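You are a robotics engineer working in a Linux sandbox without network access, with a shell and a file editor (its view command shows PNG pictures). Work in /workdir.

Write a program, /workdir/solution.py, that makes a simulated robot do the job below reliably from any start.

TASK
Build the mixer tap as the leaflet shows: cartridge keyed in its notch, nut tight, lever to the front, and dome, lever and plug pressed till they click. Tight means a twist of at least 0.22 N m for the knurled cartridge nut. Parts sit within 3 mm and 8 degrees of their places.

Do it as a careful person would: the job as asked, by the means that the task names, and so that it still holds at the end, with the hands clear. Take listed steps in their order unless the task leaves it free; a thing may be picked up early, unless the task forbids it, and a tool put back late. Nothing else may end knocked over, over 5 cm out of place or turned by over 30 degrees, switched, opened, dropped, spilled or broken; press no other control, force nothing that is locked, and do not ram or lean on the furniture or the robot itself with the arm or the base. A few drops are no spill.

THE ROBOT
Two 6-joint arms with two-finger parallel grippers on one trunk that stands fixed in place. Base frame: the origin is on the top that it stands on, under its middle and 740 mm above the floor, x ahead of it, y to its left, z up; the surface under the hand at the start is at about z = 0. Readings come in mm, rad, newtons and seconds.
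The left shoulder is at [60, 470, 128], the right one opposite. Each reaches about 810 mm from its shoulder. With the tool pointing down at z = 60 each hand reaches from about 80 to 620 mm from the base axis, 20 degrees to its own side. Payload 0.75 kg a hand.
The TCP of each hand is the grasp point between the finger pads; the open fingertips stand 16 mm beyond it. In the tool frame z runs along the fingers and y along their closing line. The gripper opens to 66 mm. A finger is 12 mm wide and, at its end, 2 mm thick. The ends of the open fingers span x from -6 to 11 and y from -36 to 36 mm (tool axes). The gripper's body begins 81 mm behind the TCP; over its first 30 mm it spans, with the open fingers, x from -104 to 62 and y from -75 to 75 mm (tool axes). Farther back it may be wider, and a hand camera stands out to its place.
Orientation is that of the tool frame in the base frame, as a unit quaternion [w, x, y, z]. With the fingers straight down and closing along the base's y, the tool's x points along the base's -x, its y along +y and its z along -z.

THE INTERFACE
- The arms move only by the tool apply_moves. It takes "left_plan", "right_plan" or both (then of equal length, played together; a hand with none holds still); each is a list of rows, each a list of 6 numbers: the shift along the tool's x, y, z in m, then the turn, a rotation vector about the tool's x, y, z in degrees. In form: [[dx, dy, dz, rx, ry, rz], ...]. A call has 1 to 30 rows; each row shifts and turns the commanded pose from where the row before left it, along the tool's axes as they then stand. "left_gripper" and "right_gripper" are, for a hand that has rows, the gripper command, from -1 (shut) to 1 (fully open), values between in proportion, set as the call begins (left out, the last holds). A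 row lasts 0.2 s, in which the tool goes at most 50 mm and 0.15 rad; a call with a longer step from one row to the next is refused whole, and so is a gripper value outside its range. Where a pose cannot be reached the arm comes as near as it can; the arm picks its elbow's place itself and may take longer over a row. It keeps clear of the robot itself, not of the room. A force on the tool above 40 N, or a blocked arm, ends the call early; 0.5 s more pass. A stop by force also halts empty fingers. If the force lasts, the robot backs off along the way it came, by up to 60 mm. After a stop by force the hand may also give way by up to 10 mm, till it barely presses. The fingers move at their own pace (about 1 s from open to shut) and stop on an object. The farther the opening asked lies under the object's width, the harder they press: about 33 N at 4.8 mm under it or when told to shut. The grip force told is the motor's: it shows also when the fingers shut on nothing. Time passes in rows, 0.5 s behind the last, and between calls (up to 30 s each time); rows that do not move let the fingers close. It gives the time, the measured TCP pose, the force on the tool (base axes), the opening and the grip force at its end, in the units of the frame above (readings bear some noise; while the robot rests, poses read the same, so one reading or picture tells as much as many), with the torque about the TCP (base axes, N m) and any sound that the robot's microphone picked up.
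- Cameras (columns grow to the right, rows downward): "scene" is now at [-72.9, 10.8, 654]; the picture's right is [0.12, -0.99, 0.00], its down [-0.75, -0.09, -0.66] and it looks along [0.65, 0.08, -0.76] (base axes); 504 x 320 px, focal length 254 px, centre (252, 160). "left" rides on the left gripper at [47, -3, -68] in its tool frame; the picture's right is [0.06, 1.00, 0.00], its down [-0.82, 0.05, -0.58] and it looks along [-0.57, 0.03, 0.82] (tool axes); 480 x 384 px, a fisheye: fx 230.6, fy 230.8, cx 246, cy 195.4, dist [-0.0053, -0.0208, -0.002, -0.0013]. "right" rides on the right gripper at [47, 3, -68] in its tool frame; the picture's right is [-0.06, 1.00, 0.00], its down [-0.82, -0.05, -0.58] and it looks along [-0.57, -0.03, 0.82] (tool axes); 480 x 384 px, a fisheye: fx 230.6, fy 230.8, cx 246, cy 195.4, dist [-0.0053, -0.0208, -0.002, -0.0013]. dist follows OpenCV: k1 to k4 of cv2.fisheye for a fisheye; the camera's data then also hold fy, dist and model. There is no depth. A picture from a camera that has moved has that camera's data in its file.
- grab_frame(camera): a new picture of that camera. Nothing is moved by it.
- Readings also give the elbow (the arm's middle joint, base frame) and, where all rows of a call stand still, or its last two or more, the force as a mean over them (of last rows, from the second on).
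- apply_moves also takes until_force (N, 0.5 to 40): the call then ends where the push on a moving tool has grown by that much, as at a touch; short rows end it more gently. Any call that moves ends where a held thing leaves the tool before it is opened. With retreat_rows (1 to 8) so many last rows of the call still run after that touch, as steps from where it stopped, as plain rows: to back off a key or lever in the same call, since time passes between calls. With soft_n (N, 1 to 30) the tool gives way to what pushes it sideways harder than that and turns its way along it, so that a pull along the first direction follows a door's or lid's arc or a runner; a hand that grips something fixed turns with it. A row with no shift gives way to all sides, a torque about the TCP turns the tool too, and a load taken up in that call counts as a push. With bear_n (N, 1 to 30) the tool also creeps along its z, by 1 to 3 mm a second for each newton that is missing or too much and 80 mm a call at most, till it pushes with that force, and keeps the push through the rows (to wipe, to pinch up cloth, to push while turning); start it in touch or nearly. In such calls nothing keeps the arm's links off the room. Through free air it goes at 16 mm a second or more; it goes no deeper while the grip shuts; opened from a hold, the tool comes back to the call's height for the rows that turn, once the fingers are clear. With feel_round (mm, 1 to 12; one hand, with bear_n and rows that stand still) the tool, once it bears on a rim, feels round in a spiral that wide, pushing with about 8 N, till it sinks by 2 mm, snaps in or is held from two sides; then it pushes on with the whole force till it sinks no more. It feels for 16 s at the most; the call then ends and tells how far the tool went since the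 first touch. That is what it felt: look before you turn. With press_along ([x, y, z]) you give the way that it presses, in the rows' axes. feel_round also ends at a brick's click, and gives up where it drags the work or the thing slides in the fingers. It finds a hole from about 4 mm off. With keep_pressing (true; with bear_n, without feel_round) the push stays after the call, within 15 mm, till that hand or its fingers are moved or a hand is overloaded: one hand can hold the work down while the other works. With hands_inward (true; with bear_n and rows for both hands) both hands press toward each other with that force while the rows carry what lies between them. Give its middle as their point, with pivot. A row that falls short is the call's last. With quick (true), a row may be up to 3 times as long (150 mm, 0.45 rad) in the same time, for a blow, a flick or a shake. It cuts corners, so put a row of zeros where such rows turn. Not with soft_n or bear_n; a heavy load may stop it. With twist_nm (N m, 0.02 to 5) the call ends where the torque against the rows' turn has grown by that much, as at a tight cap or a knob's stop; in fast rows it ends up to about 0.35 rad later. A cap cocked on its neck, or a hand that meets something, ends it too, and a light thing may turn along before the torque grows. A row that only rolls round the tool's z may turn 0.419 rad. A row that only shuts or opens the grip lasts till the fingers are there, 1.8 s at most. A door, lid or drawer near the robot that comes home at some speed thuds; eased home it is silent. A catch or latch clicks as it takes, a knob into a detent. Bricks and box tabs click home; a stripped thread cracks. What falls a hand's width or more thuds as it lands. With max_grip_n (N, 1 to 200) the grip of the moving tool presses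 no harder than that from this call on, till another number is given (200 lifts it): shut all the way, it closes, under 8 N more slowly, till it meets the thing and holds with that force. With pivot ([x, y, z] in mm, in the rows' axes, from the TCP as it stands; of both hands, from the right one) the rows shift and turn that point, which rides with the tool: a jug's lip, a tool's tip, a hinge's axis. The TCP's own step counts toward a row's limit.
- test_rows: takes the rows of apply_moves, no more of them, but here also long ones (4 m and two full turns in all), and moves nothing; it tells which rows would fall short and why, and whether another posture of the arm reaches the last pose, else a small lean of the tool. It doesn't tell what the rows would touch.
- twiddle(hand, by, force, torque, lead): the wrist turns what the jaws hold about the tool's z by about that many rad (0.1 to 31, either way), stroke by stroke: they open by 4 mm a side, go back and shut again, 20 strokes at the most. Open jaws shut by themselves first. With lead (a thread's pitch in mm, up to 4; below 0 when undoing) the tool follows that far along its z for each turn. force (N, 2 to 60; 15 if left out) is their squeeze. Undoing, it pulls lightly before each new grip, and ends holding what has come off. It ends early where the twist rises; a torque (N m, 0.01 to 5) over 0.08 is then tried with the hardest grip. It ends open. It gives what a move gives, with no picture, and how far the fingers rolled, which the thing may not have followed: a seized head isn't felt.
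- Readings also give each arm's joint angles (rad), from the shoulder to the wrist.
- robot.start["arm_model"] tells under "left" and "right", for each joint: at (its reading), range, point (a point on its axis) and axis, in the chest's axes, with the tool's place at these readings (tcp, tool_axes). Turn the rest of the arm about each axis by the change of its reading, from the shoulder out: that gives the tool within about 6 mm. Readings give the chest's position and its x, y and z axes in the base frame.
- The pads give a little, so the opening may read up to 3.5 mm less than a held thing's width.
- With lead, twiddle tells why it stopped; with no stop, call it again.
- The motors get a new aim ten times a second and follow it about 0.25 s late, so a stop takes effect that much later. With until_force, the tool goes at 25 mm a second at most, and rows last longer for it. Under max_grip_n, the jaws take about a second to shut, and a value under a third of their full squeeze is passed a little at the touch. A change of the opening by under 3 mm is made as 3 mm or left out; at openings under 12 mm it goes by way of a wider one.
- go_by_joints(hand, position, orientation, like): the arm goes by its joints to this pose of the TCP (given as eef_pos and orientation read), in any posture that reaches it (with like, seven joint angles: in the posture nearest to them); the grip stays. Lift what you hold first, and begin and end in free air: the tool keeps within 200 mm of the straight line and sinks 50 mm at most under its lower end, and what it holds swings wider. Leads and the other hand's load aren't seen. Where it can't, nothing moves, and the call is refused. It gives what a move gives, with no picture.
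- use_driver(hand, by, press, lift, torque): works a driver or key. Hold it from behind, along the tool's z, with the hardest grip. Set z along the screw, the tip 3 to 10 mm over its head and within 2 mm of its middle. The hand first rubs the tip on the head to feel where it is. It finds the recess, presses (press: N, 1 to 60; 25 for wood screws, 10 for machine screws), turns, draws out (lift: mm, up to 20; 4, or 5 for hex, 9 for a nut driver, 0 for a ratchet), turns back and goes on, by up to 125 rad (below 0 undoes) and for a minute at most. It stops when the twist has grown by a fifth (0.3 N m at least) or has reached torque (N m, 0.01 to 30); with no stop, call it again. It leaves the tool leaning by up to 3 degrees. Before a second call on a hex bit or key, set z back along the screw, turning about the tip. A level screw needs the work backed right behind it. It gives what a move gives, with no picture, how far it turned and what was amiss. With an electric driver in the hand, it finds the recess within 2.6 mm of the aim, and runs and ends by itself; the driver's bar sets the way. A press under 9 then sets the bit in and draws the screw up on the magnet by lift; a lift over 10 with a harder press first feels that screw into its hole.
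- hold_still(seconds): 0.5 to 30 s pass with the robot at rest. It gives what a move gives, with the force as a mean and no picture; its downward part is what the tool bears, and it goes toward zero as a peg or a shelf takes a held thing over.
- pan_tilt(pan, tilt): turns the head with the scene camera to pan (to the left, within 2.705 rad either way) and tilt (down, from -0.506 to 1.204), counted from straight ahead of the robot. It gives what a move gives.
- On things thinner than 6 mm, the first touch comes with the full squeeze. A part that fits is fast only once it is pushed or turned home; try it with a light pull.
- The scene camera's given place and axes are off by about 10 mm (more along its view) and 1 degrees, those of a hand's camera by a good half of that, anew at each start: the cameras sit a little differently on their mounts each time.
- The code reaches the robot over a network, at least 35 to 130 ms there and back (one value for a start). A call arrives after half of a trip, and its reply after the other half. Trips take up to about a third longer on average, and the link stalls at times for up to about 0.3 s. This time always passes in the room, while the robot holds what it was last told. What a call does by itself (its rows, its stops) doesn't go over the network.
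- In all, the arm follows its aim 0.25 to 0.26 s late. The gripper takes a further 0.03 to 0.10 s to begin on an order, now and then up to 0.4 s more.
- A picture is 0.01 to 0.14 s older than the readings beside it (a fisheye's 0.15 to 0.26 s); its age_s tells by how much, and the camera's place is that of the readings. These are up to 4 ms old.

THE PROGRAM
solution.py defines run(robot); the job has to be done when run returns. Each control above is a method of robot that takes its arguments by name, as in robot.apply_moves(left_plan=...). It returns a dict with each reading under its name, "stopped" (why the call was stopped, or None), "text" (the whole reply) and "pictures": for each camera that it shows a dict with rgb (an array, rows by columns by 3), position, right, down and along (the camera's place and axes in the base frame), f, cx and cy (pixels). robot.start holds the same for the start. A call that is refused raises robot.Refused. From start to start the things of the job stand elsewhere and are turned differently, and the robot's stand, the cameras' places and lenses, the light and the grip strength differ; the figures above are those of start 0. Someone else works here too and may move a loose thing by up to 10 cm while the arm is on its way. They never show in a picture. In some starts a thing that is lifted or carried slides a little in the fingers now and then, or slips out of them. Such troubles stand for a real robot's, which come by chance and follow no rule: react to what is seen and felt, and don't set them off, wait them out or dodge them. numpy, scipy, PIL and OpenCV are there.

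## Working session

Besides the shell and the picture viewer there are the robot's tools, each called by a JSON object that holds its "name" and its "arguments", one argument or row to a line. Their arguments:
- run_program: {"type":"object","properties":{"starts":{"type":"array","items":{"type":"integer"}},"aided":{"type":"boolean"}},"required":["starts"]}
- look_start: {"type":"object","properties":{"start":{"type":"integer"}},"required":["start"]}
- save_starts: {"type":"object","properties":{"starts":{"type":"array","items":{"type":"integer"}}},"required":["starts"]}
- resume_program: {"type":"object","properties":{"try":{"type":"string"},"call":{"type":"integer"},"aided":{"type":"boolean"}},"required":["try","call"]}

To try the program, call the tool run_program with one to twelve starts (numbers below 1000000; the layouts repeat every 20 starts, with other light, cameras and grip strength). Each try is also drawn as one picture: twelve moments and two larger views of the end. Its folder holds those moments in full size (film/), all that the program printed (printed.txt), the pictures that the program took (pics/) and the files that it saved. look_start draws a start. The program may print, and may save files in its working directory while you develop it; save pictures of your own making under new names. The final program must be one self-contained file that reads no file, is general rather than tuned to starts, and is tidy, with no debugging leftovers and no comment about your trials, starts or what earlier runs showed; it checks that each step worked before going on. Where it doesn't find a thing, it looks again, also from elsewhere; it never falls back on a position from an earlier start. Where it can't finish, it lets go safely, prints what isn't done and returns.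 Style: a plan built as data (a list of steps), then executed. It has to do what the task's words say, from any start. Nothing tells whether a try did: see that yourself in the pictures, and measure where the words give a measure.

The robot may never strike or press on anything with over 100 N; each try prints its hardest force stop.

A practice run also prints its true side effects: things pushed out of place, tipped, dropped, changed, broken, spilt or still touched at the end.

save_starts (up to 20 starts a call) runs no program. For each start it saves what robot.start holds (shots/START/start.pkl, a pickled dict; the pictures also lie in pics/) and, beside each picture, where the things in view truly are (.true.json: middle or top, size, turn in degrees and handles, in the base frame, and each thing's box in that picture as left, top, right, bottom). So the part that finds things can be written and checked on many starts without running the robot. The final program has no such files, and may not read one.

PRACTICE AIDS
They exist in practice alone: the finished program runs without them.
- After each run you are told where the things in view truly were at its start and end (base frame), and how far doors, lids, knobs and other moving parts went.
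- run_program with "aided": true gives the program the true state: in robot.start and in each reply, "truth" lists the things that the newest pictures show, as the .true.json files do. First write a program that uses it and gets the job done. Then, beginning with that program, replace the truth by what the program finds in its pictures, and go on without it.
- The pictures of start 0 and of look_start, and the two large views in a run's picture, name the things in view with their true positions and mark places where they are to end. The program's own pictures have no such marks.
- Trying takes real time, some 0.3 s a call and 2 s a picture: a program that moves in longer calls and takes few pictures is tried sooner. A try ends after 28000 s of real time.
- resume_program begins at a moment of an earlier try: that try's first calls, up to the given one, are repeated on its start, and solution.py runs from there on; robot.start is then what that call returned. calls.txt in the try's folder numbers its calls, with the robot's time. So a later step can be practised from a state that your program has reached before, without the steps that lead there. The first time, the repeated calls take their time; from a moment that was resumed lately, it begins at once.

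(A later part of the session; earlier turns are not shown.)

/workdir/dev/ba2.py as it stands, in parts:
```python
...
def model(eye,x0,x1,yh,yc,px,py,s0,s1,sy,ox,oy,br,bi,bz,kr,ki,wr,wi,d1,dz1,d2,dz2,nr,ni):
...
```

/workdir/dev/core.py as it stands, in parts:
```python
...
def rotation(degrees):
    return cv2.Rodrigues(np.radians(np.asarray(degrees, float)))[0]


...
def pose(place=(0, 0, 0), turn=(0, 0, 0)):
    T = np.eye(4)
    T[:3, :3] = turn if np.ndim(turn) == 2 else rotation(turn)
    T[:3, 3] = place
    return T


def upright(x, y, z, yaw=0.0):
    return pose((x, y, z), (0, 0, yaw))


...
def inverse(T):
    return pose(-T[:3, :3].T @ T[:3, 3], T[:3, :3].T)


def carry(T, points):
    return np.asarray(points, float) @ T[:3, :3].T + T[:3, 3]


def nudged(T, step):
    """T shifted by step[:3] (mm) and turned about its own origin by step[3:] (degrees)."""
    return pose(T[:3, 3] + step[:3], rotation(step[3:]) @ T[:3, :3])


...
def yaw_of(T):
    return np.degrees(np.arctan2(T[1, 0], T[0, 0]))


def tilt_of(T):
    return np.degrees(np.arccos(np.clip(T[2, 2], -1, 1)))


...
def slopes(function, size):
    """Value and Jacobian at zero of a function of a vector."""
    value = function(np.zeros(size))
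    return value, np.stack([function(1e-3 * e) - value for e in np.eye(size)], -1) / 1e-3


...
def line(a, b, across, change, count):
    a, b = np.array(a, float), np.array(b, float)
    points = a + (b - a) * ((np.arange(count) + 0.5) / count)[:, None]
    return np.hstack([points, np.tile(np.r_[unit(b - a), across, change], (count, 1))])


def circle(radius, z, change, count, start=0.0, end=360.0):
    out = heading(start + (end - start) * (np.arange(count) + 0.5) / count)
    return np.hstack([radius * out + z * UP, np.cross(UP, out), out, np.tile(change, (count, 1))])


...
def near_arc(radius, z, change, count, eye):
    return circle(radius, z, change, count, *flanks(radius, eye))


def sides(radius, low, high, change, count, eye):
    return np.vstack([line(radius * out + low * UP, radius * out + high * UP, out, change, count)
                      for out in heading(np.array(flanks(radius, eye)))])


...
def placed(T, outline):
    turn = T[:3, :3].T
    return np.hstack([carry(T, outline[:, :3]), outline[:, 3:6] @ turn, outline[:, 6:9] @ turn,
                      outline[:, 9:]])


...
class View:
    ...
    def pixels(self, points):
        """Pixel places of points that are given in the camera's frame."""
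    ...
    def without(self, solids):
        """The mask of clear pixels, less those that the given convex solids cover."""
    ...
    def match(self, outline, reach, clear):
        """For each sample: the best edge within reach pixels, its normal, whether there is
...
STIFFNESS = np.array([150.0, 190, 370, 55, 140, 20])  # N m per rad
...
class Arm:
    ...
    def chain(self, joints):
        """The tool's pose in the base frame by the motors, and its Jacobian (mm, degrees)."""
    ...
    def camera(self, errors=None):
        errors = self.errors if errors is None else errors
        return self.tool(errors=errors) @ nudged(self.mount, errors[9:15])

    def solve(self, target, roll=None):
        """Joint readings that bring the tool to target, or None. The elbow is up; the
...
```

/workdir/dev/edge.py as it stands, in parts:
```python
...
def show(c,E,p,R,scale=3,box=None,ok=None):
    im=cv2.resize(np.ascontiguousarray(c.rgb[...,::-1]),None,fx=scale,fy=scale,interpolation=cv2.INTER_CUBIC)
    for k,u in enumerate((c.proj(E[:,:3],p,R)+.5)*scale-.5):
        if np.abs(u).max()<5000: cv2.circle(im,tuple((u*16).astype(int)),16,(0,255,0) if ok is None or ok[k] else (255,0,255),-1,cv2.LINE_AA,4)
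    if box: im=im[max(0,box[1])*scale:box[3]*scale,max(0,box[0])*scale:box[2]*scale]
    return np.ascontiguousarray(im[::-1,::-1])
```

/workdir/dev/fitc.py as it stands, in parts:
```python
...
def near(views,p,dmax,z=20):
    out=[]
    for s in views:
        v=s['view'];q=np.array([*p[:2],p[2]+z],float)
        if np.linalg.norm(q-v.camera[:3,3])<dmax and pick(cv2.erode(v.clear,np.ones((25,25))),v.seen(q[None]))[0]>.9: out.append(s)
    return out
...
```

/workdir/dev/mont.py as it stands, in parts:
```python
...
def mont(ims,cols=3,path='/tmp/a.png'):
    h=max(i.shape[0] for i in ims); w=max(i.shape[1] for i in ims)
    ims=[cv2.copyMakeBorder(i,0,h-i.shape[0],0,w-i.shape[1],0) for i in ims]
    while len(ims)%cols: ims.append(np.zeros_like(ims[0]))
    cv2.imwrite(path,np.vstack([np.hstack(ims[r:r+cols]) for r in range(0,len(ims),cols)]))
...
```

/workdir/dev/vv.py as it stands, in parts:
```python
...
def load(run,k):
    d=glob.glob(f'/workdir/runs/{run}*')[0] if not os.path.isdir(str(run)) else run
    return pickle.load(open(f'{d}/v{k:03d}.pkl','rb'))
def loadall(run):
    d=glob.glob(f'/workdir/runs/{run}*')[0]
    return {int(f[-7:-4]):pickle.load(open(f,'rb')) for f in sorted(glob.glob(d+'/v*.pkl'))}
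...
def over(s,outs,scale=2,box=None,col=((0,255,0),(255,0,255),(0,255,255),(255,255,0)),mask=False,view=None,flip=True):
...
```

{"name": "run_program", "arguments": {
  "starts": [0,1,2],
  "aided": true
}}

```text
start 0: the program ran to its end; ended at 247 s after 202 calls; force stops 0; side effects: none; picture: runs/028_start0/film.png
truly, at the start (base frame, mm): black base ring middle [245.0, 145.0, 26.0], turned -90.0 degrees; white slide ring middle [245.0, 240.0, 23.0], turned -90.0 degrees; white slide ring middle [330.0, 200.0, 23.0], turned -90.0 degrees; swivel spout middle [420.0, 187.0, 60.0], turned 90.0 degrees; blue tap cartridge middle [244.0, -116.0, 47.0], turned -55.0 degrees; knurled cartridge nut middle [245.0, -210.0, 22.0], turned -90.0 degrees; chrome dome middle [330.0, -125.0, 35.0], turned -90.0 degrees; tap lever middle [420.0, -93.0, 37.0], turned 0.0 degrees; red lever plug middle [341.0, -234.0, 19.0], turned -95.0 degrees; tap body middle [275.0, 10.0, 68.0], turned -90.0 degrees; tap parts board middle [330.0, 10.0, 28.0], turned -90.0 degrees; mixer tap leaflet middle [619.0, -17.0, 133.0], turned -78.0 degrees; folded blue t-shirt middle [391.0, -447.0, 29.0], turned -89.0 degrees; blue work t-shirt middle [378.0, 479.0, 54.0], its own corners (two of the hem, then the upper outer ends) [[467.0, 449.0, 2.0], [418.0, 468.0, 1.0], [481.0, 540.0, 16.0], [451.0, 522.0, 5.0]], the middle of its top edge [349.0, 484.0, 98.0], 10% lying open; folded blue t-shirt middle [397.0, -443.0, 9.0], turned -91.0 degrees
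truly, at the end (base frame, mm): black base ring middle [245.0, 145.0, 26.0], turned -90.0 degrees; white slide ring middle [245.0, 240.0, 23.0], turned -90.0 degrees; white slide ring middle [330.0, 200.0, 23.0], turned -90.0 degrees; swivel spout middle [420.0, 187.0, 60.0], turned 90.0 degrees; blue tap cartridge middle [244.0, -116.0, 47.0], turned -55.0 degrees; knurled cartridge nut middle [245.0, -210.0, 22.0], turned -90.0 degrees; chrome dome middle [330.0, -125.0, 35.0], turned -90.0 degrees; tap lever middle [420.0, -93.0, 37.0], turned 0.0 degrees; red lever plug middle [341.0, -234.0, 19.0], turned -95.0 degrees; blue work t-shirt middle [378.0, 479.0, 54.0], its own corners (two of the hem, then the upper outer ends) [[467.0, 449.0, 2.0], [418.0, 468.0, 1.0], [481.0, 540.0, 16.0], [451.0, 522.0, 5.0]], the middle of its top edge [349.0, 484.0, 98.0], 10% lying open; folded blue t-shirt middle [391.0, -447.0, 29.0], turned -89.0 degrees; folded blue t-shirt middle [397.0, -443.0, 9.0], turned -91.0 degrees; tap body middle [275.0, 10.0, 68.0], turned -90.0 degrees; tap parts board middle [330.0, 10.0, 28.0], turned -90.0 degrees

start 1: the program ran to its end; ended at 256 s after 202 calls; force stops 0; side effects: none; picture: runs/028_start1/film.png
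truly, at the start (base frame, mm): black base ring middle [245.0, 145.0, 26.0], turned -90.0 degrees; white slide ring middle [245.0, 240.0, 23.0], turned -90.0 degrees; white slide ring middle [330.0, 200.0, 23.0], turned -90.0 degrees; swivel spout middle [420.0, 187.0, 60.0], turned 90.0 degrees; blue tap cartridge middle [244.0, -116.0, 47.0], turned -55.0 degrees; knurled cartridge nut middle [227.0, -204.0, 22.0], turned 39.0 degrees; chrome dome middle [330.0, -125.0, 35.0], turned -90.0 degrees; tap lever middle [420.0, -93.0, 37.0], turned 0.0 degrees; red lever plug middle [330.0, -215.0, 19.0], turned -90.0 degrees; tap body middle [275.0, 10.0, 68.0], turned -90.0 degrees; tap parts board middle [330.0, 10.0, 28.0], turned -90.0 degrees; mixer tap leaflet middle [602.0, 69.0, 133.0], turned -94.0 degrees; folded blue t-shirt middle [391.0, -447.0, 29.0], turned -89.0 degrees; folded blue t-shirt middle [397.0, -443.0, 9.0], turned -91.0 degrees; blue work t-shirt middle [378.0, 479.0, 54.0], its own corners (two of the hem, then the upper outer ends) [[467.0, 449.0, 2.0], [418.0, 468.0, 1.0], [481.0, 540.0, 16.0], [451.0, 522.0, 5.0]], the middle of its top edge [349.0, 484.0, 98.0], 10% lying open
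truly, at the end (base frame, mm): black base ring middle [245.0, 145.0, 26.0], turned -90.0 degrees; white slide ring middle [245.0, 240.0, 23.0], turned -90.0 degrees; white slide ring middle [330.0, 200.0, 23.0], turned -90.0 degrees; swivel spout middle [420.0, 187.0, 60.0], turned 90.0 degrees; blue tap cartridge middle [244.0, -116.0, 47.0], turned -55.0 degrees; knurled cartridge nut middle [227.0, -204.0, 22.0], turned 39.0 degrees; chrome dome middle [330.0, -125.0, 35.0], turned -90.0 degrees; tap lever middle [420.0, -93.0, 37.0], turned 0.0 degrees; red lever plug middle [330.0, -215.0, 19.0], turned -90.0 degrees; blue work t-shirt middle [378.0, 479.0, 54.0], its own corners (two of the hem, then the upper outer ends) [[467.0, 449.0, 2.0], [418.0, 468.0, 1.0], [481.0, 540.0, 16.0], [451.0, 522.0, 5.0]], the middle of its top edge [349.0, 484.0, 98.0], 10% lying open; folded blue t-shirt middle [391.0, -447.0, 29.0], turned -89.0 degrees; folded blue t-shirt middle [397.0, -443.0, 9.0], turned -91.0 degrees; tap body middle [275.0, 10.0, 68.0], turned -90.0 degrees; tap parts board middle [330.0, 10.0, 28.0], turned -90.0 degrees

start 2: the program ran to its end; ended at 248 s after 202 calls; force stops 0; side effects: none; picture: runs/028_start2/film.png
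truly, at the start (base frame, mm): black base ring middle [245.0, 145.0, 26.0], turned -90.0 degrees; white slide ring middle [245.0, 240.0, 23.0], turned -90.0 degrees; white slide ring middle [330.0, 200.0, 23.0], turned -90.0 degrees; swivel spout middle [420.0, 187.0, 60.0], turned 90.0 degrees; blue tap cartridge middle [244.0, -116.0, 47.0], turned -55.0 degrees; knurled cartridge nut middle [266.0, -216.0, 22.0], turned 103.0 degrees; chrome dome middle [330.0, -125.0, 35.0], turned -90.0 degrees; tap lever middle [420.0, -93.0, 37.0], turned 0.0 degrees; red lever plug middle [330.0, -215.0, 19.0], turned -90.0 degrees; tap body middle [275.0, 10.0, 68.0], turned -90.0 degrees; tap parts board middle [330.0, 10.0, 28.0], turned -90.0 degrees; folded blue t-shirt middle [391.0, -447.0, 29.0], turned -89.0 degrees; folded blue t-shirt middle [397.0, -443.0, 9.0], turned -91.0 degrees; mixer tap leaflet middle [638.0, 112.0, 133.0], turned -89.0 degrees
truly, at the end (base frame, mm): black base ring middle [245.0, 145.0, 26.0], turned -90.0 degrees; white slide ring middle [245.0, 240.0, 23.0], turned -90.0 degrees; white slide ring middle [330.0, 200.0, 23.0], turned -90.0 degrees; swivel spout middle [420.0, 187.0, 60.0], turned 90.0 degrees; blue tap cartridge middle [244.0, -116.0, 47.0], turned -55.0 degrees; knurled cartridge nut middle [266.0, -216.0, 22.0], turned 103.0 degrees; chrome dome middle [330.0, -125.0, 35.0], turned -90.0 degrees; tap lever middle [420.0, -93.0, 37.0], turned 0.0 degrees; red lever plug middle [330.0, -215.0, 19.0], turned -90.0 degrees; blue work t-shirt middle [378.0, 479.0, 54.0], its own corners (two of the hem, then the upper outer ends) [[467.0, 449.0, 2.0], [418.0, 468.0, 1.0], [481.0, 540.0, 16.0], [451.0, 522.0, 5.0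]], the middle of its top edge [349.0, 484.0, 98.0], 10% lying open; folded blue t-shirt middle [391.0, -447.0, 29.0], turned -89.0 degrees; folded blue t-shirt middle [397.0, -443.0, 9.0], turned -91.0 degrees; tap body middle [275.0, 10.0, 68.0], turned -90.0 degrees; tap parts board middle [330.0, 10.0, 28.0], turned -90.0 degrees
```

```bash
cd /workdir/dev; cat > /tmp/j.py <<'EOF'
import sys; sys.path.insert(0,'/workdir/dev')
from core import *
import pickle
np.set_printoptions(precision=1,suppress=True,linewidth=220)
f=lambda v:np.array2string(v*1000,formatter={'float':'{:6.1f}'.format})
data,arms=pickle.load(open('/workdir/runs/028_start1/fric.pkl','rb'))
for d in data[:2+7*3]: print(d[0][0],f'{d[1]:>5}',f(d[2]-d[3]),np.round(d[3],2),d[4])
def loads(arm,q):
    T,J=arm.chain(q)
    # torque per unit weight at the tcp-ish hand, wrist, elbow
    P=[];M=np.eye(4)
    for pivot,axis,angle in zip(arm.pivots,arm.axes,q-arm.rest):
        P.append(carry(M,pivot));t=rotation(axis*np.degrees(angle));M=M@pose(pivot-t@pivot,t)
    ax=np.radians(J[3:]).T
    def tq(p,n): return np.array([np.cross(ax[j],p-P[j])[2] if j<n else 0 for j in range(6)])/1000
    return np.array([tq(P[2],2),tq(P[4],3),tq(carry(T,[0,0,-100]),6),tq(carry(T,[-100,0,-100]),6)-tq(carry(T,[0,0,-100]),6)])
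for st in (0,1,2):
    data,arms=pickle.load(open(f'/workdir/runs/028_start{st}/fric.pkl','rb'))
    for arm in arms:
        D=[d for d in data if d[0]==arm.side and d[1]!='sync'];rows=[]
        for i in range(0,len(D),7):
            g=D[i:i+7];s=np.sign(g[2][2]-g[1][2]);a=np.mean([x[2]-x[3] for x in g[2:4]],0);b=np.mean([x[2]-x[3] for x in g[5:7]],0)
            rows.append(((a+b)/2,s*(a-b)/2,loads(arm,g[0][3]),g[0][3]))
        mid,half,L,Q=map(np.array,zip(*rows))
        print(st,arm.side,'mid',f(mid.mean(0)),'sd',f(mid.std(0)),'half',f(half.mean(0)),'sd',f(half.std(0)))
        if st==1 and arm.side=='right':
            for m,h,l in zip(mid,half,L): print('    ',f(m),f(h),f(l[:3,1]),f(l[1:3,2]),f(l[2,3:5]))
EOF
python3 /tmp/j.py
```

```text
l  sync [  -0.1   -4.9   -2.7   -0.0    0.2    0.0] [0.9 0.4 0.9 0.  1.8 0.9] [-0.8  0.1  0.9]
r  sync [  -0.6   -5.1   -1.3    1.7    1.7    0.0] [ 0.9  0.3  1.2 -0.   1.7  0.9] [1.4 0.9 2.7]
l    go [  -2.7   -6.7   -3.2   -0.2  -10.9  -10.5] [ 1.1  0.5  0.9 -0.   1.5  0.1] [-3.5  9.  -2.6]
l     1 [  -6.1   -5.1   -5.4   -2.7  -10.8   -6.0] [ 1.1  0.6  0.9 -0.   1.5  0.1] [-4.3  8.  -3.1]
l  1.12 [  -4.6   -5.4   -6.4   -5.6   -9.5   -5.0] [ 1.1  0.6  0.9 -0.   1.5  0.1] [-3.1  7.8 -1.6]
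l   1.2 [  -5.2  -11.1   -2.7    2.6  -10.1   -7.0] [ 1.1  0.6  0.9 -0.1  1.5  0.1] [-4.5  9.  -2.8]
l    -1 [  -0.3  -53.2   10.4    3.2   -1.0    1.0] [1.1 0.5 0.9 0.  1.6 0.1] [  5.2 -10.3   1.6]
l -1.12 [  -2.5  -48.0    3.2    6.2    1.5   -0.0] [1.1 0.5 1.  0.  1.6 0.1] [ 4.8 -9.6  1.5]
l  -1.2 [  -1.4  -49.0    3.9    1.2    0.8    2.0] [1.1 0.5 1.  0.  1.6 0.1] [  4.3 -10.4   2.2]
l    go [  -0.2  -30.5    2.4    6.7  -12.9   -7.9] [ 1.1 -0.1  1.8  0.2  1.1 -0.7] [ 1.5 -5.7  1.2]
l     1 [  -1.0  -26.9  -20.0    0.1   -0.8    6.6] [ 1.1 -0.1  1.8  0.2  1.1 -0.7] [ 1.4 -1.2 -1.7]
l  1.12 [  -0.8  -29.3  -16.8    0.2   -4.2    7.6] [ 1.1 -0.1  1.8  0.2  1.1 -0.7] [ 1.3 -2.2 -2.4]
l   1.2 [  -1.9  -30.9  -15.3   -1.9   -3.0    8.6] [ 1.1 -0.1  1.8  0.2  1.1 -0.7] [ 0.1 -0.3 -2. ]
l    -1 [   1.7    1.2   -4.3    2.3    1.7   -3.4] [ 1.1 -0.1  1.9  0.3  1.1 -0.7] [-0.6  1.8  0.5]
l -1.12 [   0.3   -2.6   -2.3    0.3    1.3   -4.4] [ 1.1 -0.1  1.9  0.3  1.1 -0.7] [-1.8  1.9  1.2]
l  -1.2 [   1.3    1.1   -2.5    2.0    2.0   -4.4] [ 1.1 -0.1  1.9  0.3  1.1 -0.7] [-0.4 -0.1  2.5]
l    go [   1.8   -3.9   -3.8    1.1   -2.1    7.8] [ 0.7  0.2  1.4  0.   1.4 -0.5] [-7.   4.1 -2.8]
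l     1 [  -2.0   -4.6   -5.1    5.9  -11.5   -3.7] [ 0.7  0.3  1.4  0.1  1.4 -0.5] [-5.2  3.4 -1.3]
l  1.12 [   0.0   -3.5   -4.9    0.9   -6.1   -2.7] [ 0.7  0.3  1.4  0.1  1.4 -0.5] [-4.   2.4 -1.1]
l   1.2 [  -1.0   -1.8   -6.9    2.9   -4.6   -4.7] [ 0.7  0.3  1.4  0.1  1.4 -0.5] [-3.3  1.5  0. ]
l    -1 [   5.2  -47.1    7.9   -3.4    3.7    8.3] [ 0.7  0.2  1.4  0.   1.4 -0.5] [ 5.7 -4.3 -0.2]
l -1.12 [   5.6  -41.5    4.0   -6.2    2.8    9.3] [ 0.7  0.2  1.4  0.   1.5 -0.5] [ 6.5 -4.5  0.5]
l  -1.2 [   6.2  -38.1   -1.3   -6.5    4.6    6.3] [ 0.7  0.2  1.4  0.   1.5 -0.5] [ 7.  -4.7  1.8]
0 left mid [  -0.8  -18.6   -6.9    0.7    0.2   -0.1] sd [   1.8    4.4    2.1    2.7    2.6    2.2] half [   2.7   15.1    4.7    2.9    3.4    3.6] sd [   1.4    2.4    2.1    1.8    2.0    1.8]
0 right mid [  -1.1  -16.9   -7.5    0.3   -0.7   -0.5] sd [   1.4    3.4    2.7    1.7    3.3    2.1] half [   2.1   17.1    6.4    2.8    4.4    2.7] sd [   1.4    3.2    3.0    2.2    2.5    2.3]
1 left mid [  -1.2  -17.6   -7.6    0.3   -0.1   -1.7] sd [   2.1    5.0    3.7    1.6    2.2    3.6] half [   1.7   17.2    5.1    2.6    3.5    3.4] sd [   1.4    2.8    2.0    1.5    2.3    2.2]
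1 right mid [   2.0  -16.4   -7.6   -0.3    0.4    2.0] sd [   3.0    4.2    3.7    3.1    3.2    4.3] half [   2.2   17.1    5.9    3.3    4.0    1.7] sd [   1.6    2.0    2.4    0.9    2.6    2.0]
     [   2.1  -13.0   -6.7   -2.5   -2.8   -0.4] [   4.6   16.6    3.2    3.2    1.3   -1.5] [ -16.3 -313.1 -333.3] [-296.8 -316.9] [  -7.0  -20.0]
     [   1.0  -19.1   -6.0    0.0   -2.4    0.4] [   1.8   16.4    7.8    2.5    4.6    0.5] [ -55.9 -349.4 -394.9] [-293.5 -339.0] [   9.6  -44.9]
     [  -0.8  -17.1   -7.0   -0.1   -0.7   -0.9] [   1.2   18.3    8.3    4.8    3.1    1.5] [ -37.9 -335.3 -337.7] [-297.4 -299.8] [  -0.2   -2.4]
     [  -1.2  -14.0   -5.9    3.9   -4.1   -4.8] [  -0.1   17.9    3.3    4.8    5.3    6.0] [ -19.2 -309.7 -329.6] [-290.6 -310.4] [  16.0  -18.7]
     [   2.4  -14.6   -6.1   -1.8    1.9    4.5] [   4.8   17.3    9.8    3.6    8.0    4.8] [  -5.9 -295.1 -302.5] [-289.2 -296.6] [   4.9   -7.3]
     [  -0.2  -16.3   -5.4    2.4    3.5   -1.3] [   2.9   14.4    6.3    2.3    2.4    3.3] [  49.9 -246.4 -269.0] [-296.3 -318.9] [  12.1  -22.1]
     [   9.0  -12.1   -6.5   -6.9    3.8   10.4] [   1.3   15.3    3.5    3.5    1.3    2.5] [  95.9 -202.6 -232.2] [-298.5 -328.2] [ -11.9  -29.3]
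     [  -0.7  -14.7   -7.9   -1.5   -0.7   -0.5] [   1.1   18.7    9.8    2.0    8.1    0.5] [ -15.1 -312.9 -343.8] [-297.8 -328.7] [ -19.4  -29.7]
     [   2.5  -15.8  -11.6   -1.4    0.2    3.7] [   3.4   15.8    4.2    3.8    1.8    0.8] [ -58.6 -356.5 -389.5] [-297.9 -330.9] [ -24.1  -30.9]
     [   8.5  -12.4  -12.0   -4.8    3.8   11.3] [   4.8   16.1    4.6    3.9    2.5   -1.0] [ -14.1 -299.6 -317.5] [-285.5 -303.5] [  -2.5  -17.9]
     [   1.4  -14.9  -11.6    1.1    1.4    1.6] [   2.8   15.1    2.5    3.7    8.6    1.5] [ -74.9 -371.3 -410.7] [-296.4 -335.8] [  11.9  -38.8]
     [   1.9  -29.4    0.4    5.4   -5.7   -0.0] [   1.6   22.3    6.1    2.9    2.9    0.3] [-189.2 -488.8 -500.2] [-299.6 -311.1] [  24.2  -11.4]
     [   1.4  -18.0  -14.9    1.7    4.5    0.1] [   0.8   19.1    7.7    2.8    0.9    1.0] [-147.8 -447.7 -453.1] [-299.9 -305.3] [   1.4   -5.4]
     [   1.3  -18.2   -5.6    0.4    3.2    3.8] [   0.2   16.0    6.3    2.2    5.0    3.5] [ -32.1 -324.3 -324.5] [-292.2 -292.3] [  -1.6   -0.1]
2 left mid [  -0.1  -20.1   -4.7    0.5   -0.5   -0.7] sd [   1.6    5.2    3.3    2.1    2.2    2.0] half [   2.5   17.6    3.8    1.6    3.9    4.2] sd [   1.4    2.6    2.7    1.5    2.3    1.9]
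2 right mid [   0.1  -15.5   -8.3    0.4    0.1   -1.1] sd [   1.4    4.1    1.7    1.6    1.5    2.3] half [   2.4   16.0    6.2    3.1    2.7    2.9] sd [   1.8    2.6    2.8    1.4    2.0    2.2]
```

```bash
cd /workdir/dev; cat > /tmp/j.py <<'EOF'
import sys; sys.path.insert(0,'/workdir/dev')
from core import *
import pickle
np.set_printoptions(precision=2,suppress=True,linewidth=220)
K=STIFFNESS
for st in (0,1,2):
    data,arms=pickle.load(open(f'/workdir/runs/028_start{st}/fric.pkl','rb'))
    for arm in arms:
        D=[d for d in data if d[0]==arm.side and d[1]!='sync'];C=[];Q=[];F=[];M=[]
        for i in range(0,len(D),7):
            g=D[i:i+7];J=arm.chain(g[0][3])[1]
            for a,b in((1,2),(2,3),(4,5),(5,6)):
                dl=(g[b][2]-g[b][3])-(g[a][2]-g[a][3]);Q.append(dl*1000*np.sign(g[b][2]-g[a][2]));C.append(J@dl);F.append(g[b][4]-g[a][4])
            M.append(J@(np.mean([x[2]-x[3] for x in g[1:]],0)))
        C,Q,F,M=map(np.array,(C,Q,F,M))
        print(st,arm.side,'cart sd',C.std(0),'joint mean',Q.mean(0),'sd',Q.std(0),'F',F.std(0))
        print('      mid cart',M.mean(0),M.std(0))
print(np.corrcoef(C.T));print(np.corrcoef((np.array([np.linalg.solve(J,c) for c in C])).T))
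EOF
python3 /tmp/j.py; grep -m3 -A25 "^#5[0-9] " /workdir/runs/028_start1/replies.txt | grep -v right | cut -c1-250 | head -40
```

```text
0 left cart sd [0.58 0.49 0.77 0.18 0.19 0.15] joint mean [-0.48 -0.08 -1.39 -0.35 -0.21  0.  ] sd [1.88 2.72 2.99 3.63 3.02 3.4 ] F [1.12 1.39 1.29]
      mid cart [ 0.46 -0.23 10.16 -1.08 -0.94  0.06] [0.4  0.5  2.87 0.25 0.28 0.1 ]
0 right cart sd [0.37 0.5  0.61 0.16 0.15 0.13] joint mean [-0.07 -0.02 -0.48 -0.15 -0.23  0.09] sd [1.5  2.47 2.51 2.85 2.82 3.05] F [1.66 2.14 1.48]
      mid cart [ 0.85  0.57  9.57  1.22 -0.7  -0.02] [0.48 0.68 2.85 0.24 0.25 0.09]
1 left cart sd [0.59 0.61 0.85 0.16 0.16 0.15] joint mean [ 0.09 -0.43 -1.28 -0.04 -0.69  0.3 ] sd [1.48 2.76 3.   2.68 3.1  2.69] F [1.4  1.2  1.01]
      mid cart [ 0.87 -0.36 10.33 -1.13 -0.89 -0.02] [0.66 0.96 2.87 0.27 0.25 0.09]
1 right cart sd [0.55 0.6  0.85 0.2  0.19 0.14] joint mean [-0.35 -0.17 -0.5  -0.2  -0.55 -0.75] sd [2.04 2.95 3.23 3.36 3.56 3.52] F [0.9  1.24 1.23]
      mid cart [-0.07  1.09  8.85  1.17 -0.67  0.01] [0.79 0.82 2.76 0.29 0.25 0.08]
2 left cart sd [0.46 0.55 0.94 0.22 0.18 0.13] joint mean [-0.15 -0.39 -0.2  -0.4  -0.35 -0.34] sd [1.65 2.89 2.62 3.5  3.12 2.89] F [1.09 1.27 1.35]
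      mid cart [-0.   -0.02 10.52 -1.17 -0.89 -0.01] [0.59 0.65 3.38 0.26 0.25 0.06]
2 right cart sd [0.5  0.49 0.71 0.15 0.15 0.15] joint mean [-0.42  0.31 -0.62  0.35 -0.25  0.55] sd [1.81 2.35 2.41 2.77 2.61 3.08] F [1.05 1.34 1.31]
      mid cart [ 0.56  0.93  8.85  1.13 -0.69  0.05] [0.69 0.61 2.51 0.28 0.23 0.08]
[[ 1.    0.02  0.07  0.14 -0.1  -0.33]
 [ 0.02  1.   -0.07  0.13  0.07 -0.1 ]
 [ 0.07 -0.07  1.    0.45 -0.46 -0.05]
 [ 0.14  0.13  0.45  1.   -0.1  -0.28]
 [-0.1   0.07 -0.46 -0.1   1.   -0.16]
 [-0.33 -0.1  -0.05 -0.28 -0.16  1.  ]]
[[ 1.   -0.07 -0.02 -0.68  0.12  0.51]
 [-0.07  1.   -0.53  0.17  0.26 -0.06]
 [-0.02 -0.53  1.    0.03 -0.65 -0.1 ]
 [-0.68  0.17  0.03  1.   -0.12 -0.45]
 [ 0.12  0.26 -0.65 -0.12  1.   -0.02]
 [ 0.51 -0.06 -0.1  -0.45 -0.02  1.  ]]
#50 apply_moves {'left_plan': [[0.0002, -0.0009, -0.0006, 0.119, -0.1713, -0.0711], [0.0, 0.0, 0.0, 0.0, 0.0, 0.0]]} 
 time_s: 69.6
left_eef_pos: [359.6, 219.3, 208.6]
left_orientation: [0.066, 0.344, 0.936, -0.04]
left_ft_force: [3.7, -4.0, 1.9]
left_torque: [0.1, 0.14, 0.0]
left_width: 65.9
left_grip_force: 0.0
left_joint angles: [0.679, 0.005, 0.0, 1.637, 0.035, 1.347, -0.03]
left_elbow: [108.0, 430.9, 427.9]
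left joints allow a turn about the tool's z of: [2.967, -2.967]
chest position: [-0.0, 0.1, 127.9]
chest axes: [[1.0, 0.0, 0.0], [0.0, 1.0, 0.0], [0.0, 0.0, 1.0]]
head pan, tilt: [0.213, 1.059]
#51 apply_moves {'left_plan': [[-0.0056, 0.0247, 0.0168, -3.0805, 4.8411, 1.8953], [0.0, 0.0, 0.0, 0.0, 0.0, 0.0]]} 
 time_s: 70.6
left_eef_pos: [379.9, 234.3, 200.3]
left_orientation: [0.049, 0.358, 0.932, -0.008]
left_ft_force: [-4.5, 3.4, -2.8]
left_torque: [-0.14, -0.09, 0.03]
left_width: 65.9
left_grip_force: 0.1
left_joint angles: [0.641, 0.063, 0.0, 1.59, -0.012, 1.389, -0.093]
left_elbow: [123.0, 422.9, 423.9]
left joints allow a turn about the tool's z of: [2.967, -3.142]
chest position: [-0.0, 0.1, 127.9]
chest axes: [[1.0, 0.0, 0.0], [0.0, 1.0, 0.0], [0.0, 0.0, 1.0]]
head pan, tilt: [0.213, 1.059]
#52 apply_moves {'left_plan': [[-0.0003, 0.0013, 0.001, -0.1561, 0.2715, 0.1004], [0.0, 0.0, 0.0, 0.0, 0.0, 0.0]]} 
 time_s: 71.6
left_eef_pos: [380.4, 234.5, 200.3]
left_orientation: [0.05, 0.358, 0.932, -0.007]
left_ft_force: [-1.8, 0.9, 0.3]
left_torque: [-0.04, 0.0, 0.03]
left_width: 65.9
left_grip_force: 0.1
left_joint angles: [0.641, 0.065, 0.0, 1.587, -0.014, 1.391, -0.093]
left_elbow: [123.0, 422.9, 423.9]
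left joints allow a turn about the tool's z of: [2.967, -3.142]
chest position: [-0.0, 0.1, 127.9]
```

```bash
cd /workdir/dev; cat > /tmp/j.py <<'EOF'
import sys; sys.path.insert(0,'/workdir/dev')
from core import *
import pickle
np.set_printoptions(precision=2,suppress=True,linewidth=220)
def loads(arm,q):
    T,J=arm.chain(q);P=[];M=np.eye(4)
    for pivot,axis,angle in zip(arm.pivots,arm.axes,q-arm.rest):
        P.append(carry(M,pivot));t=rotation(axis*np.degrees(angle));M=M@pose(pivot-t@pivot,t)
    ax=np.radians(J[3:]).T
    def tq(p,n): return np.array([np.cross(ax[j],p-P[j])[2] if j<n else 0 for j in range(6)])/1000
    return np.array([tq(P[2],2),tq(P[4],3),tq(carry(T,[0,0,-100]),6),J[2]/1000])
R=[]
for st in (0,1,2):
    data,arms=pickle.load(open(f'/workdir/runs/028_start{st}/fric.pkl','rb'))
    for arm in arms:
        D=[d for d in data if d[0]==arm.side and d[1]!='sync']
        for i in range(0,len(D),7):
            g=D[i:i+7];s=np.sign(g[2][2]-g[1][2]);a=np.mean([x[2]-x[3] for x in g[1:4]],0);b=np.mean([x[2]-x[3] for x in g[4:7]],0)
            R.append(((a+b)/2*1000,s*(a-b)/2*1000,loads(arm,g[0][3]),len(R)//14))
mid,half,L,G=map(np.array,zip(*R))
for j in range(6):
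    for nm,y in(('mid',mid[:,j]),('half',half[:,j])):
        for fn,X in (('tcp',np.c_[L[:,3,j] if nm=='mid' else abs(L[:,3,j]),np.ones(len(L))]),('hand',np.c_[L[:,2,j] if nm=='mid' else abs(L[:,2,j]),np.ones(len(L))]),('all',np.c_[L[:,:3,j],np.ones(len(L))])):
            if j in(0,5) and fn!='tcp' or fn=='all' and j>2: continue
            c=np.linalg.lstsq(X,y,rcond=None)[0];r=y-X@c
            print(j,nm,fn,c,'sd',y.std().round(2),'->',r.std().round(2),'per arm',np.array([r[G==g].mean() for g in range(6)]))
EOF
python3 /tmp/j.py
```

```text
0 mid tcp [ 0.   -0.18] sd 2.22 -> 2.22 per arm [-0.53 -1.01 -0.88  2.11  0.2   0.11]
0 half tcp [0.   2.39] sd 1.54 -> 1.54 per arm [ 0.58 -0.26 -0.76  0.06  0.17  0.2 ]
1 mid tcp [54.22  4.11] sd 4.75 -> 2.51 per arm [-1.03  1.09  0.64  0.09 -1.48  0.68]
1 mid hand [57.09  4.13] sd 4.75 -> 2.31 per arm [-0.97  1.07  0.74 -0.02 -1.37  0.56]
1 mid all [-62.7   91.03  27.65  21.72] sd 4.75 -> 2.27 per arm [-0.91  1.    0.8  -0.08 -1.32  0.51]
1 half tcp [26.24  6.33] sd 2.72 -> 1.9 per arm [-1.63  0.11  0.29  0.88  0.53 -0.18]
1 half hand [28.04  6.17] sd 2.72 -> 1.81 per arm [-1.65  0.12  0.24  0.94  0.46 -0.11]
1 half all [ -9.49 -18.99   0.03   9.39] sd 2.72 -> 1.77 per arm [-1.67  0.13  0.22  0.97  0.44 -0.08]
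2 mid tcp [ 1.33 -6.73] sd 3.47 -> 3.47 per arm [ 0.13 -0.32 -0.49 -0.59  2.6  -1.34]
2 mid hand [ 1.66 -6.65] sd 3.47 -> 3.47 per arm [ 0.13 -0.32 -0.49 -0.59  2.61 -1.34]
2 mid all [  0.   -28.22   3.08 -14.56] sd 3.47 -> 3.47 per arm [ 0.11 -0.3  -0.52 -0.56  2.58 -1.31]
2 half tcp [-0.96  6.07] sd 2.7 -> 2.7 per arm [-0.3   0.88  0.03  0.43 -1.83  0.79]
2 half hand [-7.59  8.15] sd 2.7 -> 2.69 per arm [-0.3   0.88  0.04  0.42 -1.83  0.79]
2 half all [  0.   166.44  -0.78  54.79] sd 2.7 -> 2.64 per arm [-0.17  0.76  0.2   0.25 -1.66  0.63]
3 mid tcp [41.85 -0.08] sd 2.01 -> 1.55 per arm [-0.34  0.51 -0.4  -0.24 -0.23  0.69]
3 mid hand [84.   -0.08] sd 2.01 -> 1.55 per arm [-0.33  0.5  -0.4  -0.24 -0.22  0.69]
3 half tcp [-9.42  3.  ] sd 1.49 -> 1.48 per arm [ 0.35  0.   -0.07  0.5  -0.89  0.11]
3 half hand [-18.91   3.  ] sd 1.49 -> 1.48 per arm [ 0.35  0.   -0.07  0.5  -0.89  0.11]
4 mid tcp [34.25  1.05] sd 2.65 -> 2.52 per arm [ 0.38 -0.45 -0.01  0.35 -0.74  0.47]
4 mid hand [68.59  1.05] sd 2.65 -> 2.52 per arm [ 0.38 -0.45 -0.01  0.35 -0.74  0.47]
4 half tcp [7.17 3.59] sd 2.28 -> 2.27 per arm [-0.28  0.65  0.12  0.38  0.18 -1.05]
4 half hand [14.36  3.59] sd 2.28 -> 2.27 per arm [-0.28  0.65  0.12  0.38  0.18 -1.05]
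5 mid tcp [-8850.5     -0.41] sd 2.93 -> 2.93 per arm [ 0.47 -0.26 -1.14  2.03 -0.31 -0.79]
5 half tcp [30622.89     2.68] sd 2.13 -> 2.12 per arm [ 0.24 -0.33  0.11 -0.89  1.19 -0.33]
```

```bash
cd /workdir/dev; cat > /tmp/j.py <<'EOF'
import sys; sys.path.insert(0,'/workdir/dev')
from core import *
import pickle
np.set_printoptions(precision=2,suppress=True,linewidth=220)
R=[];n=0
for st in (0,1,2):
    data,arms=pickle.load(open(f'/workdir/runs/028_start{st}/fric.pkl','rb'))
    for arm in arms:
        D=[d for d in data if d[0]==arm.side and d[1]!='sync']
        for i in range(0,len(D),7):
            g=D[i:i+7];s=np.sign(g[2][2]-g[1][2]);T,J=arm.chain(g[0][3])
            for k in range(1,7): R.append(((g[k][2]-g[k][3])*1000,s*(1 if k<4 else -1),J[2]/1000,g[0][3],n,J,g[k][4]))
        n+=1
Y,S,Jz,Q,G,JJ,F=map(np.array,zip(*R))
for j in range(6):
    X=np.c_[S,Jz[:,1],Jz[:,1]*S[:,1],Jz[:,j]*(j>1),Q[:,2]-1.4,(Q[:,2]-1.4)*S[:,1],np.ones(len(S))]
    c=np.linalg.lstsq(X,Y[:,j],rcond=None)[0];r=Y[:,j]-X@c
    print(j,c,Y[:,j].std().round(2),r.std().round(2))
# model: aim = cmd + a*(cmd-q) in cartesian with different gains for place and turn
for a_p in (0,0.2,0.4,0.6,1,1.5):
  for a_r in (0,0.2,0.4,0.6,1):
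    E=np.array([np.linalg.solve(J,(J@y)*np.r_[[1+a_p]*3,[1+a_r]*3]) for J,y in zip(JJ,Y)]);sd=[]
    for j in range(6):
        X=np.c_[S[:,j],Jz[:,j],Jz[:,j]*S[:,j],np.ones(len(S))];c=np.linalg.lstsq(X,E[:,j],rcond=None)[0];sd.append((E[:,j]-X@c))
    res=np.array([(J@r)/np.r_[[1+a_p]*3,[1+a_r]*3] for J,r in zip(JJ,np.array(sd).T)])/1000
    print(a_p,a_r,res.std(0))
EOF
python3 /tmp/j.py
```

```text
0 [ 2.23  0.63  0.27 -0.71 -0.07  0.23  2.76  0.85  0.    0.32 -0.28  0.83] 3.78 2.81
1 [  0.02  18.73   0.28  -0.03   0.4    0.02  22.62   0.06   0.     8.12  -6.79 -10.79] 17.72 3.31
2 [-0.51 -5.07  5.53 -0.13 -0.77  0.29  2.35 -9.95 -2.98 -2.35  1.9  -6.56] 7.5 4.66
3 [-0.28 -2.24 -0.46  2.7  -0.2  -0.11 -6.04 -4.78 38.03  0.27  0.73 -2.53] 4.17 2.76
4 [ 0.32  1.3   0.83  0.15  4.12 -0.52 13.84  2.47 22.52 -1.41 -0.    6.52] 5.55 3.73
5 [     0.17     -0.15      0.41     -0.26     -0.35      3.17      5.08     -0.25 -15573.1       0.21      0.59      1.51] 5.14 4.07
0 0 [0.89 0.88 1.18 0.17 0.15 0.14]
0 0.2 [0.96 0.96 1.77 0.21 0.17 0.15]
0 0.4 [1.07 1.12 2.71 0.24 0.2  0.17]
0 0.6 [1.2  1.32 3.74 0.28 0.22 0.19]
0 1 [1.52 1.81 5.89 0.33 0.25 0.22]
0.2 0 [0.87 0.88 1.35 0.18 0.16 0.17]
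0.2 0.2 [0.89 0.88 1.18 0.17 0.15 0.14]
0.2 0.4 [0.95 0.94 1.63 0.2  0.17 0.15]
0.2 0.6 [1.03 1.06 2.38 0.23 0.19 0.16]
0.2 1 [1.25 1.4  4.1  0.29 0.22 0.19]
0.4 0 [0.88 0.92 1.78 0.23 0.2  0.21]
0.4 0.2 [0.87 0.87 1.28 0.18 0.16 0.16]
0.4 0.4 [0.89 0.88 1.18 0.17 0.15 0.14]
0.4 0.6 [0.94 0.93 1.54 0.2  0.16 0.15]
0.4 1 [1.08 1.15 2.85 0.25 0.2  0.17]
0.6 0 [0.89 0.97 2.18 0.31 0.25 0.26]
0.6 0.2 [0.87 0.9  1.63 0.21 0.18 0.19]
0.6 0.4 [0.87 0.87 1.24 0.17 0.16 0.16]
0.6 0.6 [0.89 0.88 1.18 0.17 0.15 0.14]
0.6 1 [0.98 1.   1.99 0.22 0.18 0.16]
1 0 [0.93 1.06 2.79 0.48 0.38 0.39]
1 0.2 [0.9  0.98 2.3  0.33 0.28 0.28]
1 0.4 [0.88 0.92 1.84 0.24 0.21 0.22]
1 0.6 [0.87 0.89 1.45 0.19 0.17 0.17]
1 1 [0.89 0.88 1.18 0.17 0.15 0.14]
1.5 0 [0.98 1.15 3.31 0.71 0.56 0.55]
1.5 0.2 [0.94 1.08 2.9  0.52 0.41 0.41]
1.5 0.4 [0.91 1.01 2.5  0.38 0.31 0.32]
1.5 0.6 [0.89 0.96 2.11 0.29 0.24 0.25]
1.5 1 [0.87 0.89 1.45 0.19 0.17 0.17]
```

```bash
cd /workdir/dev; cat > /tmp/s.py <<'EOF'
import sys; sys.path.insert(0,'/workdir/dev')
from fitc import *
S=loadall('026');S7=loadall('027');S4=loadall('024')
print({k:s['tag'] for k,s in S.items()})
ims=[]
for s in [S[8],S[9],S[10],S[16],S[17],S[18],S[20],S[21],S7[1],S7[4],S7[8],S[13]]:
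    v=s['view'];p=np.array([-10,0,165.]) if s is not S[13] else np.array([66,-244,18.])
    d=np.linalg.norm(p-v.camera[:3,3]);px=int(50*230/d) if s is not S[13] else 50
    im=over(s,[],max(1,round(200/px)),box=(p,px));ims.append(cv2.resize(im,(400,400)))
mont(ims,4,'/tmp/a.png')
EOF
python3 /tmp/s.py
```

```text
{1: 'spot lever', 2: 'spot lever', 3: 'spot lever', 4: 'hold lever', 5: 'hold lever', 6: 'hold lever', 7: 'hold lever', 8: 'before release', 9: 'released', 10: 'after', 11: 'spot plug', 12: 'spot plug', 13: 'spot plug', 14: 'hold plug', 15: 'hold plug', 16: 'hold plug', 17: 'hold plug', 18: '', 19: 'hold plug', 20: 'before release', 21: 'released', 22: 'after'}
```

View /tmp/a.png

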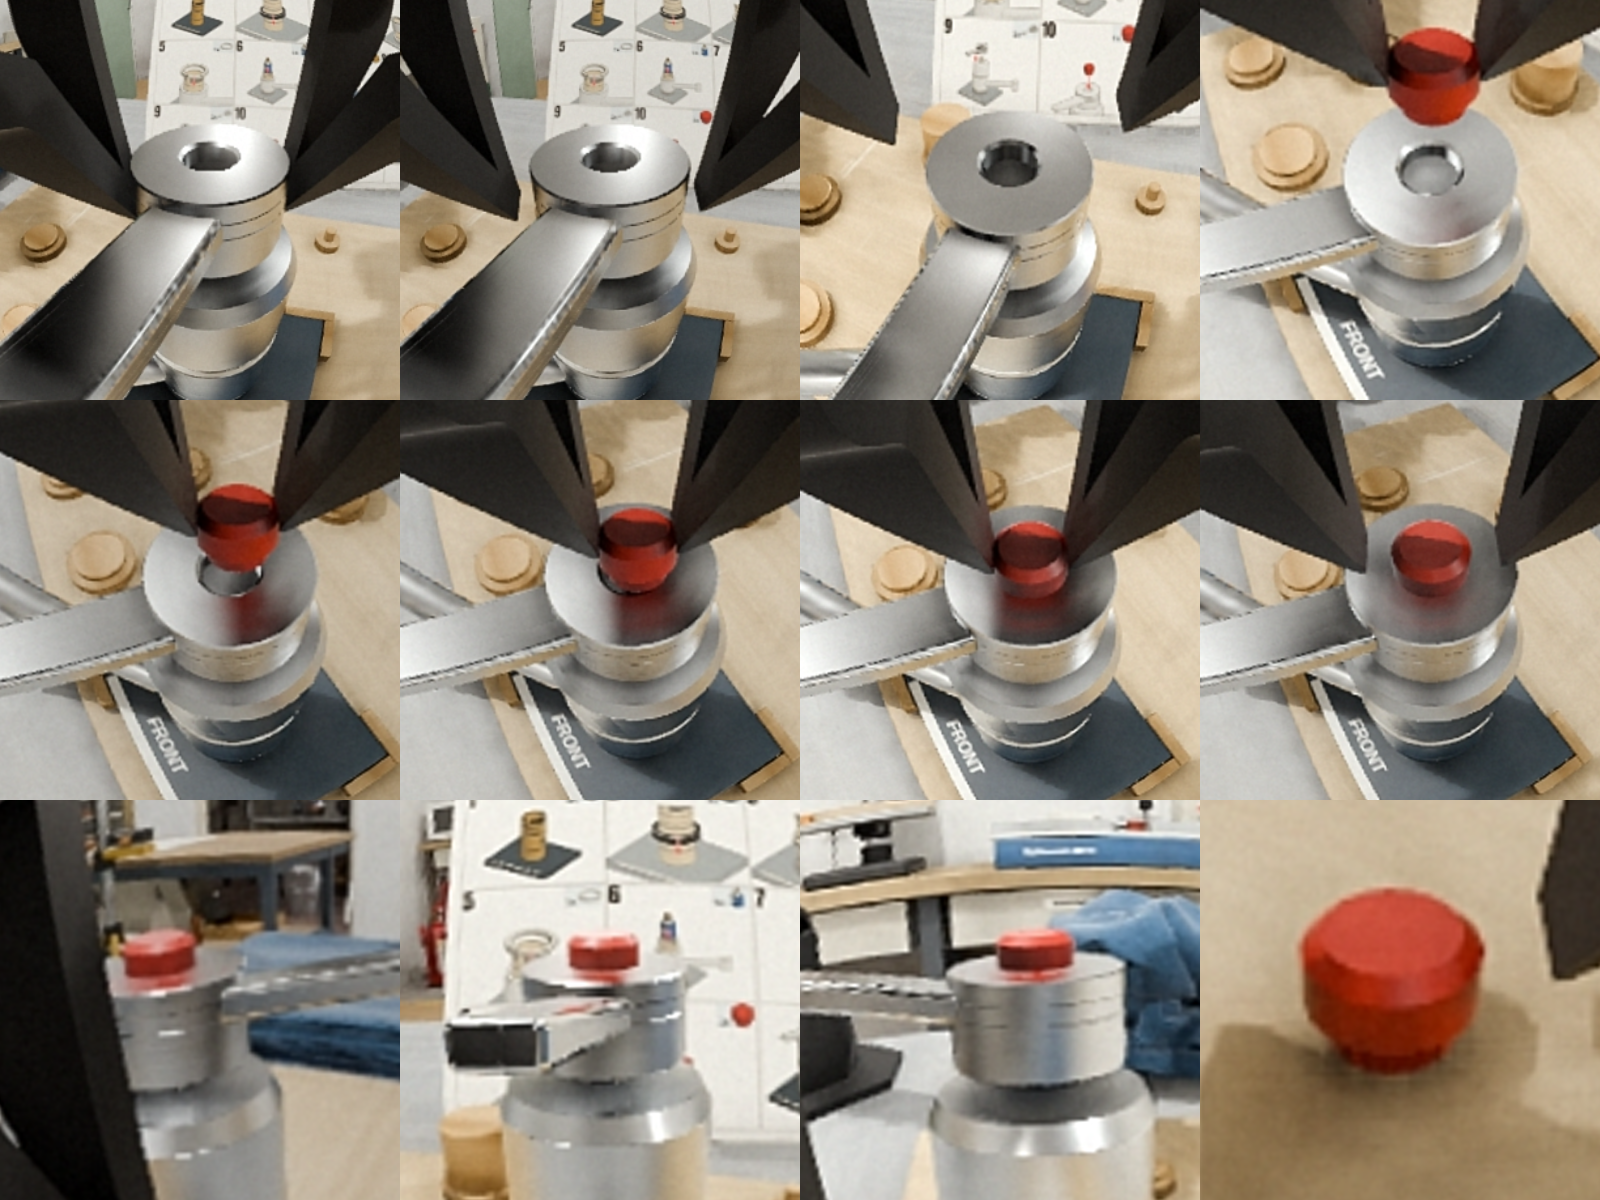

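```bash
cd /workdir/dev; cat > mg.py <<'EOF'
from fitc import *
def groupfit(groups,model,dims,reaches=(4,3,2,2,1.5,1.5),fixed=(),show=None):
    """groups: (views, T, spread, solids)"""
    keys=[k for k in dims if k not in fixed];n=len(keys)
    x=np.zeros(n+6*len(groups));P=1/np.r_[[1.5]*n,np.concatenate([g[2] for g in groups])]**2
    def dd(x): return {**dims,**{k:dims[k]+x[i] for i,k in enumerate(keys)}}
    def T(x,g): return nudged(groups[g][1],x[n+6*g:n+6*g+6])
    items=[(g,s) for g,G in enumerate(groups) for s in G[0]]
    def out(g,s,x):
        v=s['view'];return placed(inverse(v.camera)@T(x,g),model(eyes[id(s)],**dd(x)))
    clear={id(s):s['view'].without(groups[g][3] if len(groups[g])>3 else ()) for g,s in items}
    for reach in reaches:
        eyes={id(s):carry(inverse(T(x,g)),s['view'].camera[:3,3]) for g,s in items}
        M=[s['view'].match(out(g,s,x),reach,clear[id(s)]) for g,s in items]
        f=lambda d:np.concatenate([((s['view'].pixels(out(g,s,x+d)[:,:3])-m[0])*m[1]).sum(1) for (g,s),m in zip(items,M)])
        found=np.concatenate([m[2] for m in M]);r,J=slopes(f,len(x))
        for _ in range(4):
            w=found/(1+(3*r/reach)**2);H=J.T@(J*w[:,None])+np.diag(P);d=-np.linalg.solve(H,J.T@(w*r)+P*x);x=x+d;r=r+J@d
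    sd=np.sqrt(np.diag(np.linalg.inv(H)))
    print({k:(round(float(dd(x)[k]),2),round(float(sd[i]),2)) for i,k in enumerate(keys)},'hits',int((found*np.exp(-r*r)).sum()),'of',sum(m[3].sum() for m in M))
    for g in range(len(groups)): print('  group',g,len(groups[g][0]),T(x,g)[:3,3],'tilt',round(tilt_of(T(x,g)),1),'yaw',round(yaw_of(T(x,g)),1))
    if show:
        ims=[]
        for k in show[0]:
            g,s=items[k];v=s['view'];p=carry(T(x,g),show[1]);px=int(show[2]*230/np.linalg.norm(p-v.camera[:3,3]))
            ims.append(cv2.resize(over(s,[placed(v.camera,out(g,s,x))],max(1,round(200/px)),box=(p,px)),(400,400)))
        mont(ims,4,'/tmp/a.png')
    return dd(x)
def pp(s,name): return [p for n,p in s['parts'] if n==name][0]
EOF
cat > /tmp/s.py <<'EOF'
import sys; sys.path.insert(0,'/workdir/dev')
from mg import *
S=loadall('026');S7=loadall('027');S4=loadall('024')
def lever(eye,rt,zt,r,rh,zh,rb,w,wb,t0,t1,th,xe):
    E=[circle(rt,zt,CHANGED,40),circle(rh,zh,CHANGED,18),sides(r,3,23,CHANGED,5,eye),near_arc(rb,0,CHANGED,20,eye)]
    for way in(1,-1):
        if way*eye[1]>8: E.append(line([24,way*wb,t0-th],[92,way*wb,t1-th],[0,way,-1],CHANGED,16))
        else: E.append(line([24,way*w,t0],[92,way*w,t1],[0,way,1],CHANGED,16))
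    E.append(line([xe,-6,t1+.5],[xe,6,t1+.5],[1,0,0],CHANGED,4))
    return np.vstack(E)
D=dict(rt=20.7,zt=26,r=21,rh=7.1,zh=26,rb=21,w=7.9,wb=7.9,t0=22.5,t1=37.8,th=6,xe=95)
big=(2,2,2,2,2,3)
G=[([S[k] for k in(9,10,16,17,21,22)]+[S7[1]],upright(0,0,148,181),(1,1,.5,.5,.5,2)),
   ([S[k] for k in(1,2,3)],pp(S[2],'lever'),big),
   ([S4[k] for k in(11,12)],upright(0,0,148,180),(1,1,.5,.5,.5,2)),
   ([S7[k] for k in(4,8)],upright(0,0,148,185),(1,1,.5,.5,.5,2))]
nv=near(V,(145,-65,19),300,25);print(len(nv))
G.append((nv[:8],pose((145,-65,19),rotation((0,0,-90))@rotation((0,4,0))),big))
groupfit(G,lever,D,fixed=('zh',),show=((0,1,2,8,9,12,15,17),(25,0,20),60))
EOF
python3 /tmp/s.py
```

```text
18
{'rt': (20.58, 0.04), 'zt': (24.82, 0.1), 'r': (20.74, 0.07), 'rh': (7.31, 0.06), 'rb': (20.25, 0.08), 'w': (7.1, 0.26), 'wb': (7.71, 0.22), 't0': (22.28, 0.25), 't1': (37.92, 0.31), 'th': (6.25, 0.27), 'xe': (93.49, 0.27)} hits 1380 of 2495
  group 0 7 [ -0.86  -0.07 147.57] tilt 0.6 yaw -177.9
  group 1 3 [144.55 -64.13  21.59] tilt 9.9 yaw -87.5
  group 2 2 [ -0.97   0.01 147.45] tilt 0.1 yaw -179.9
  group 3 2 [ -0.36   0.11 147.76] tilt 0.5 yaw -173.8
  group 4 8 [145.29 -64.72  20.14] tilt 4.5 yaw -89.6
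```

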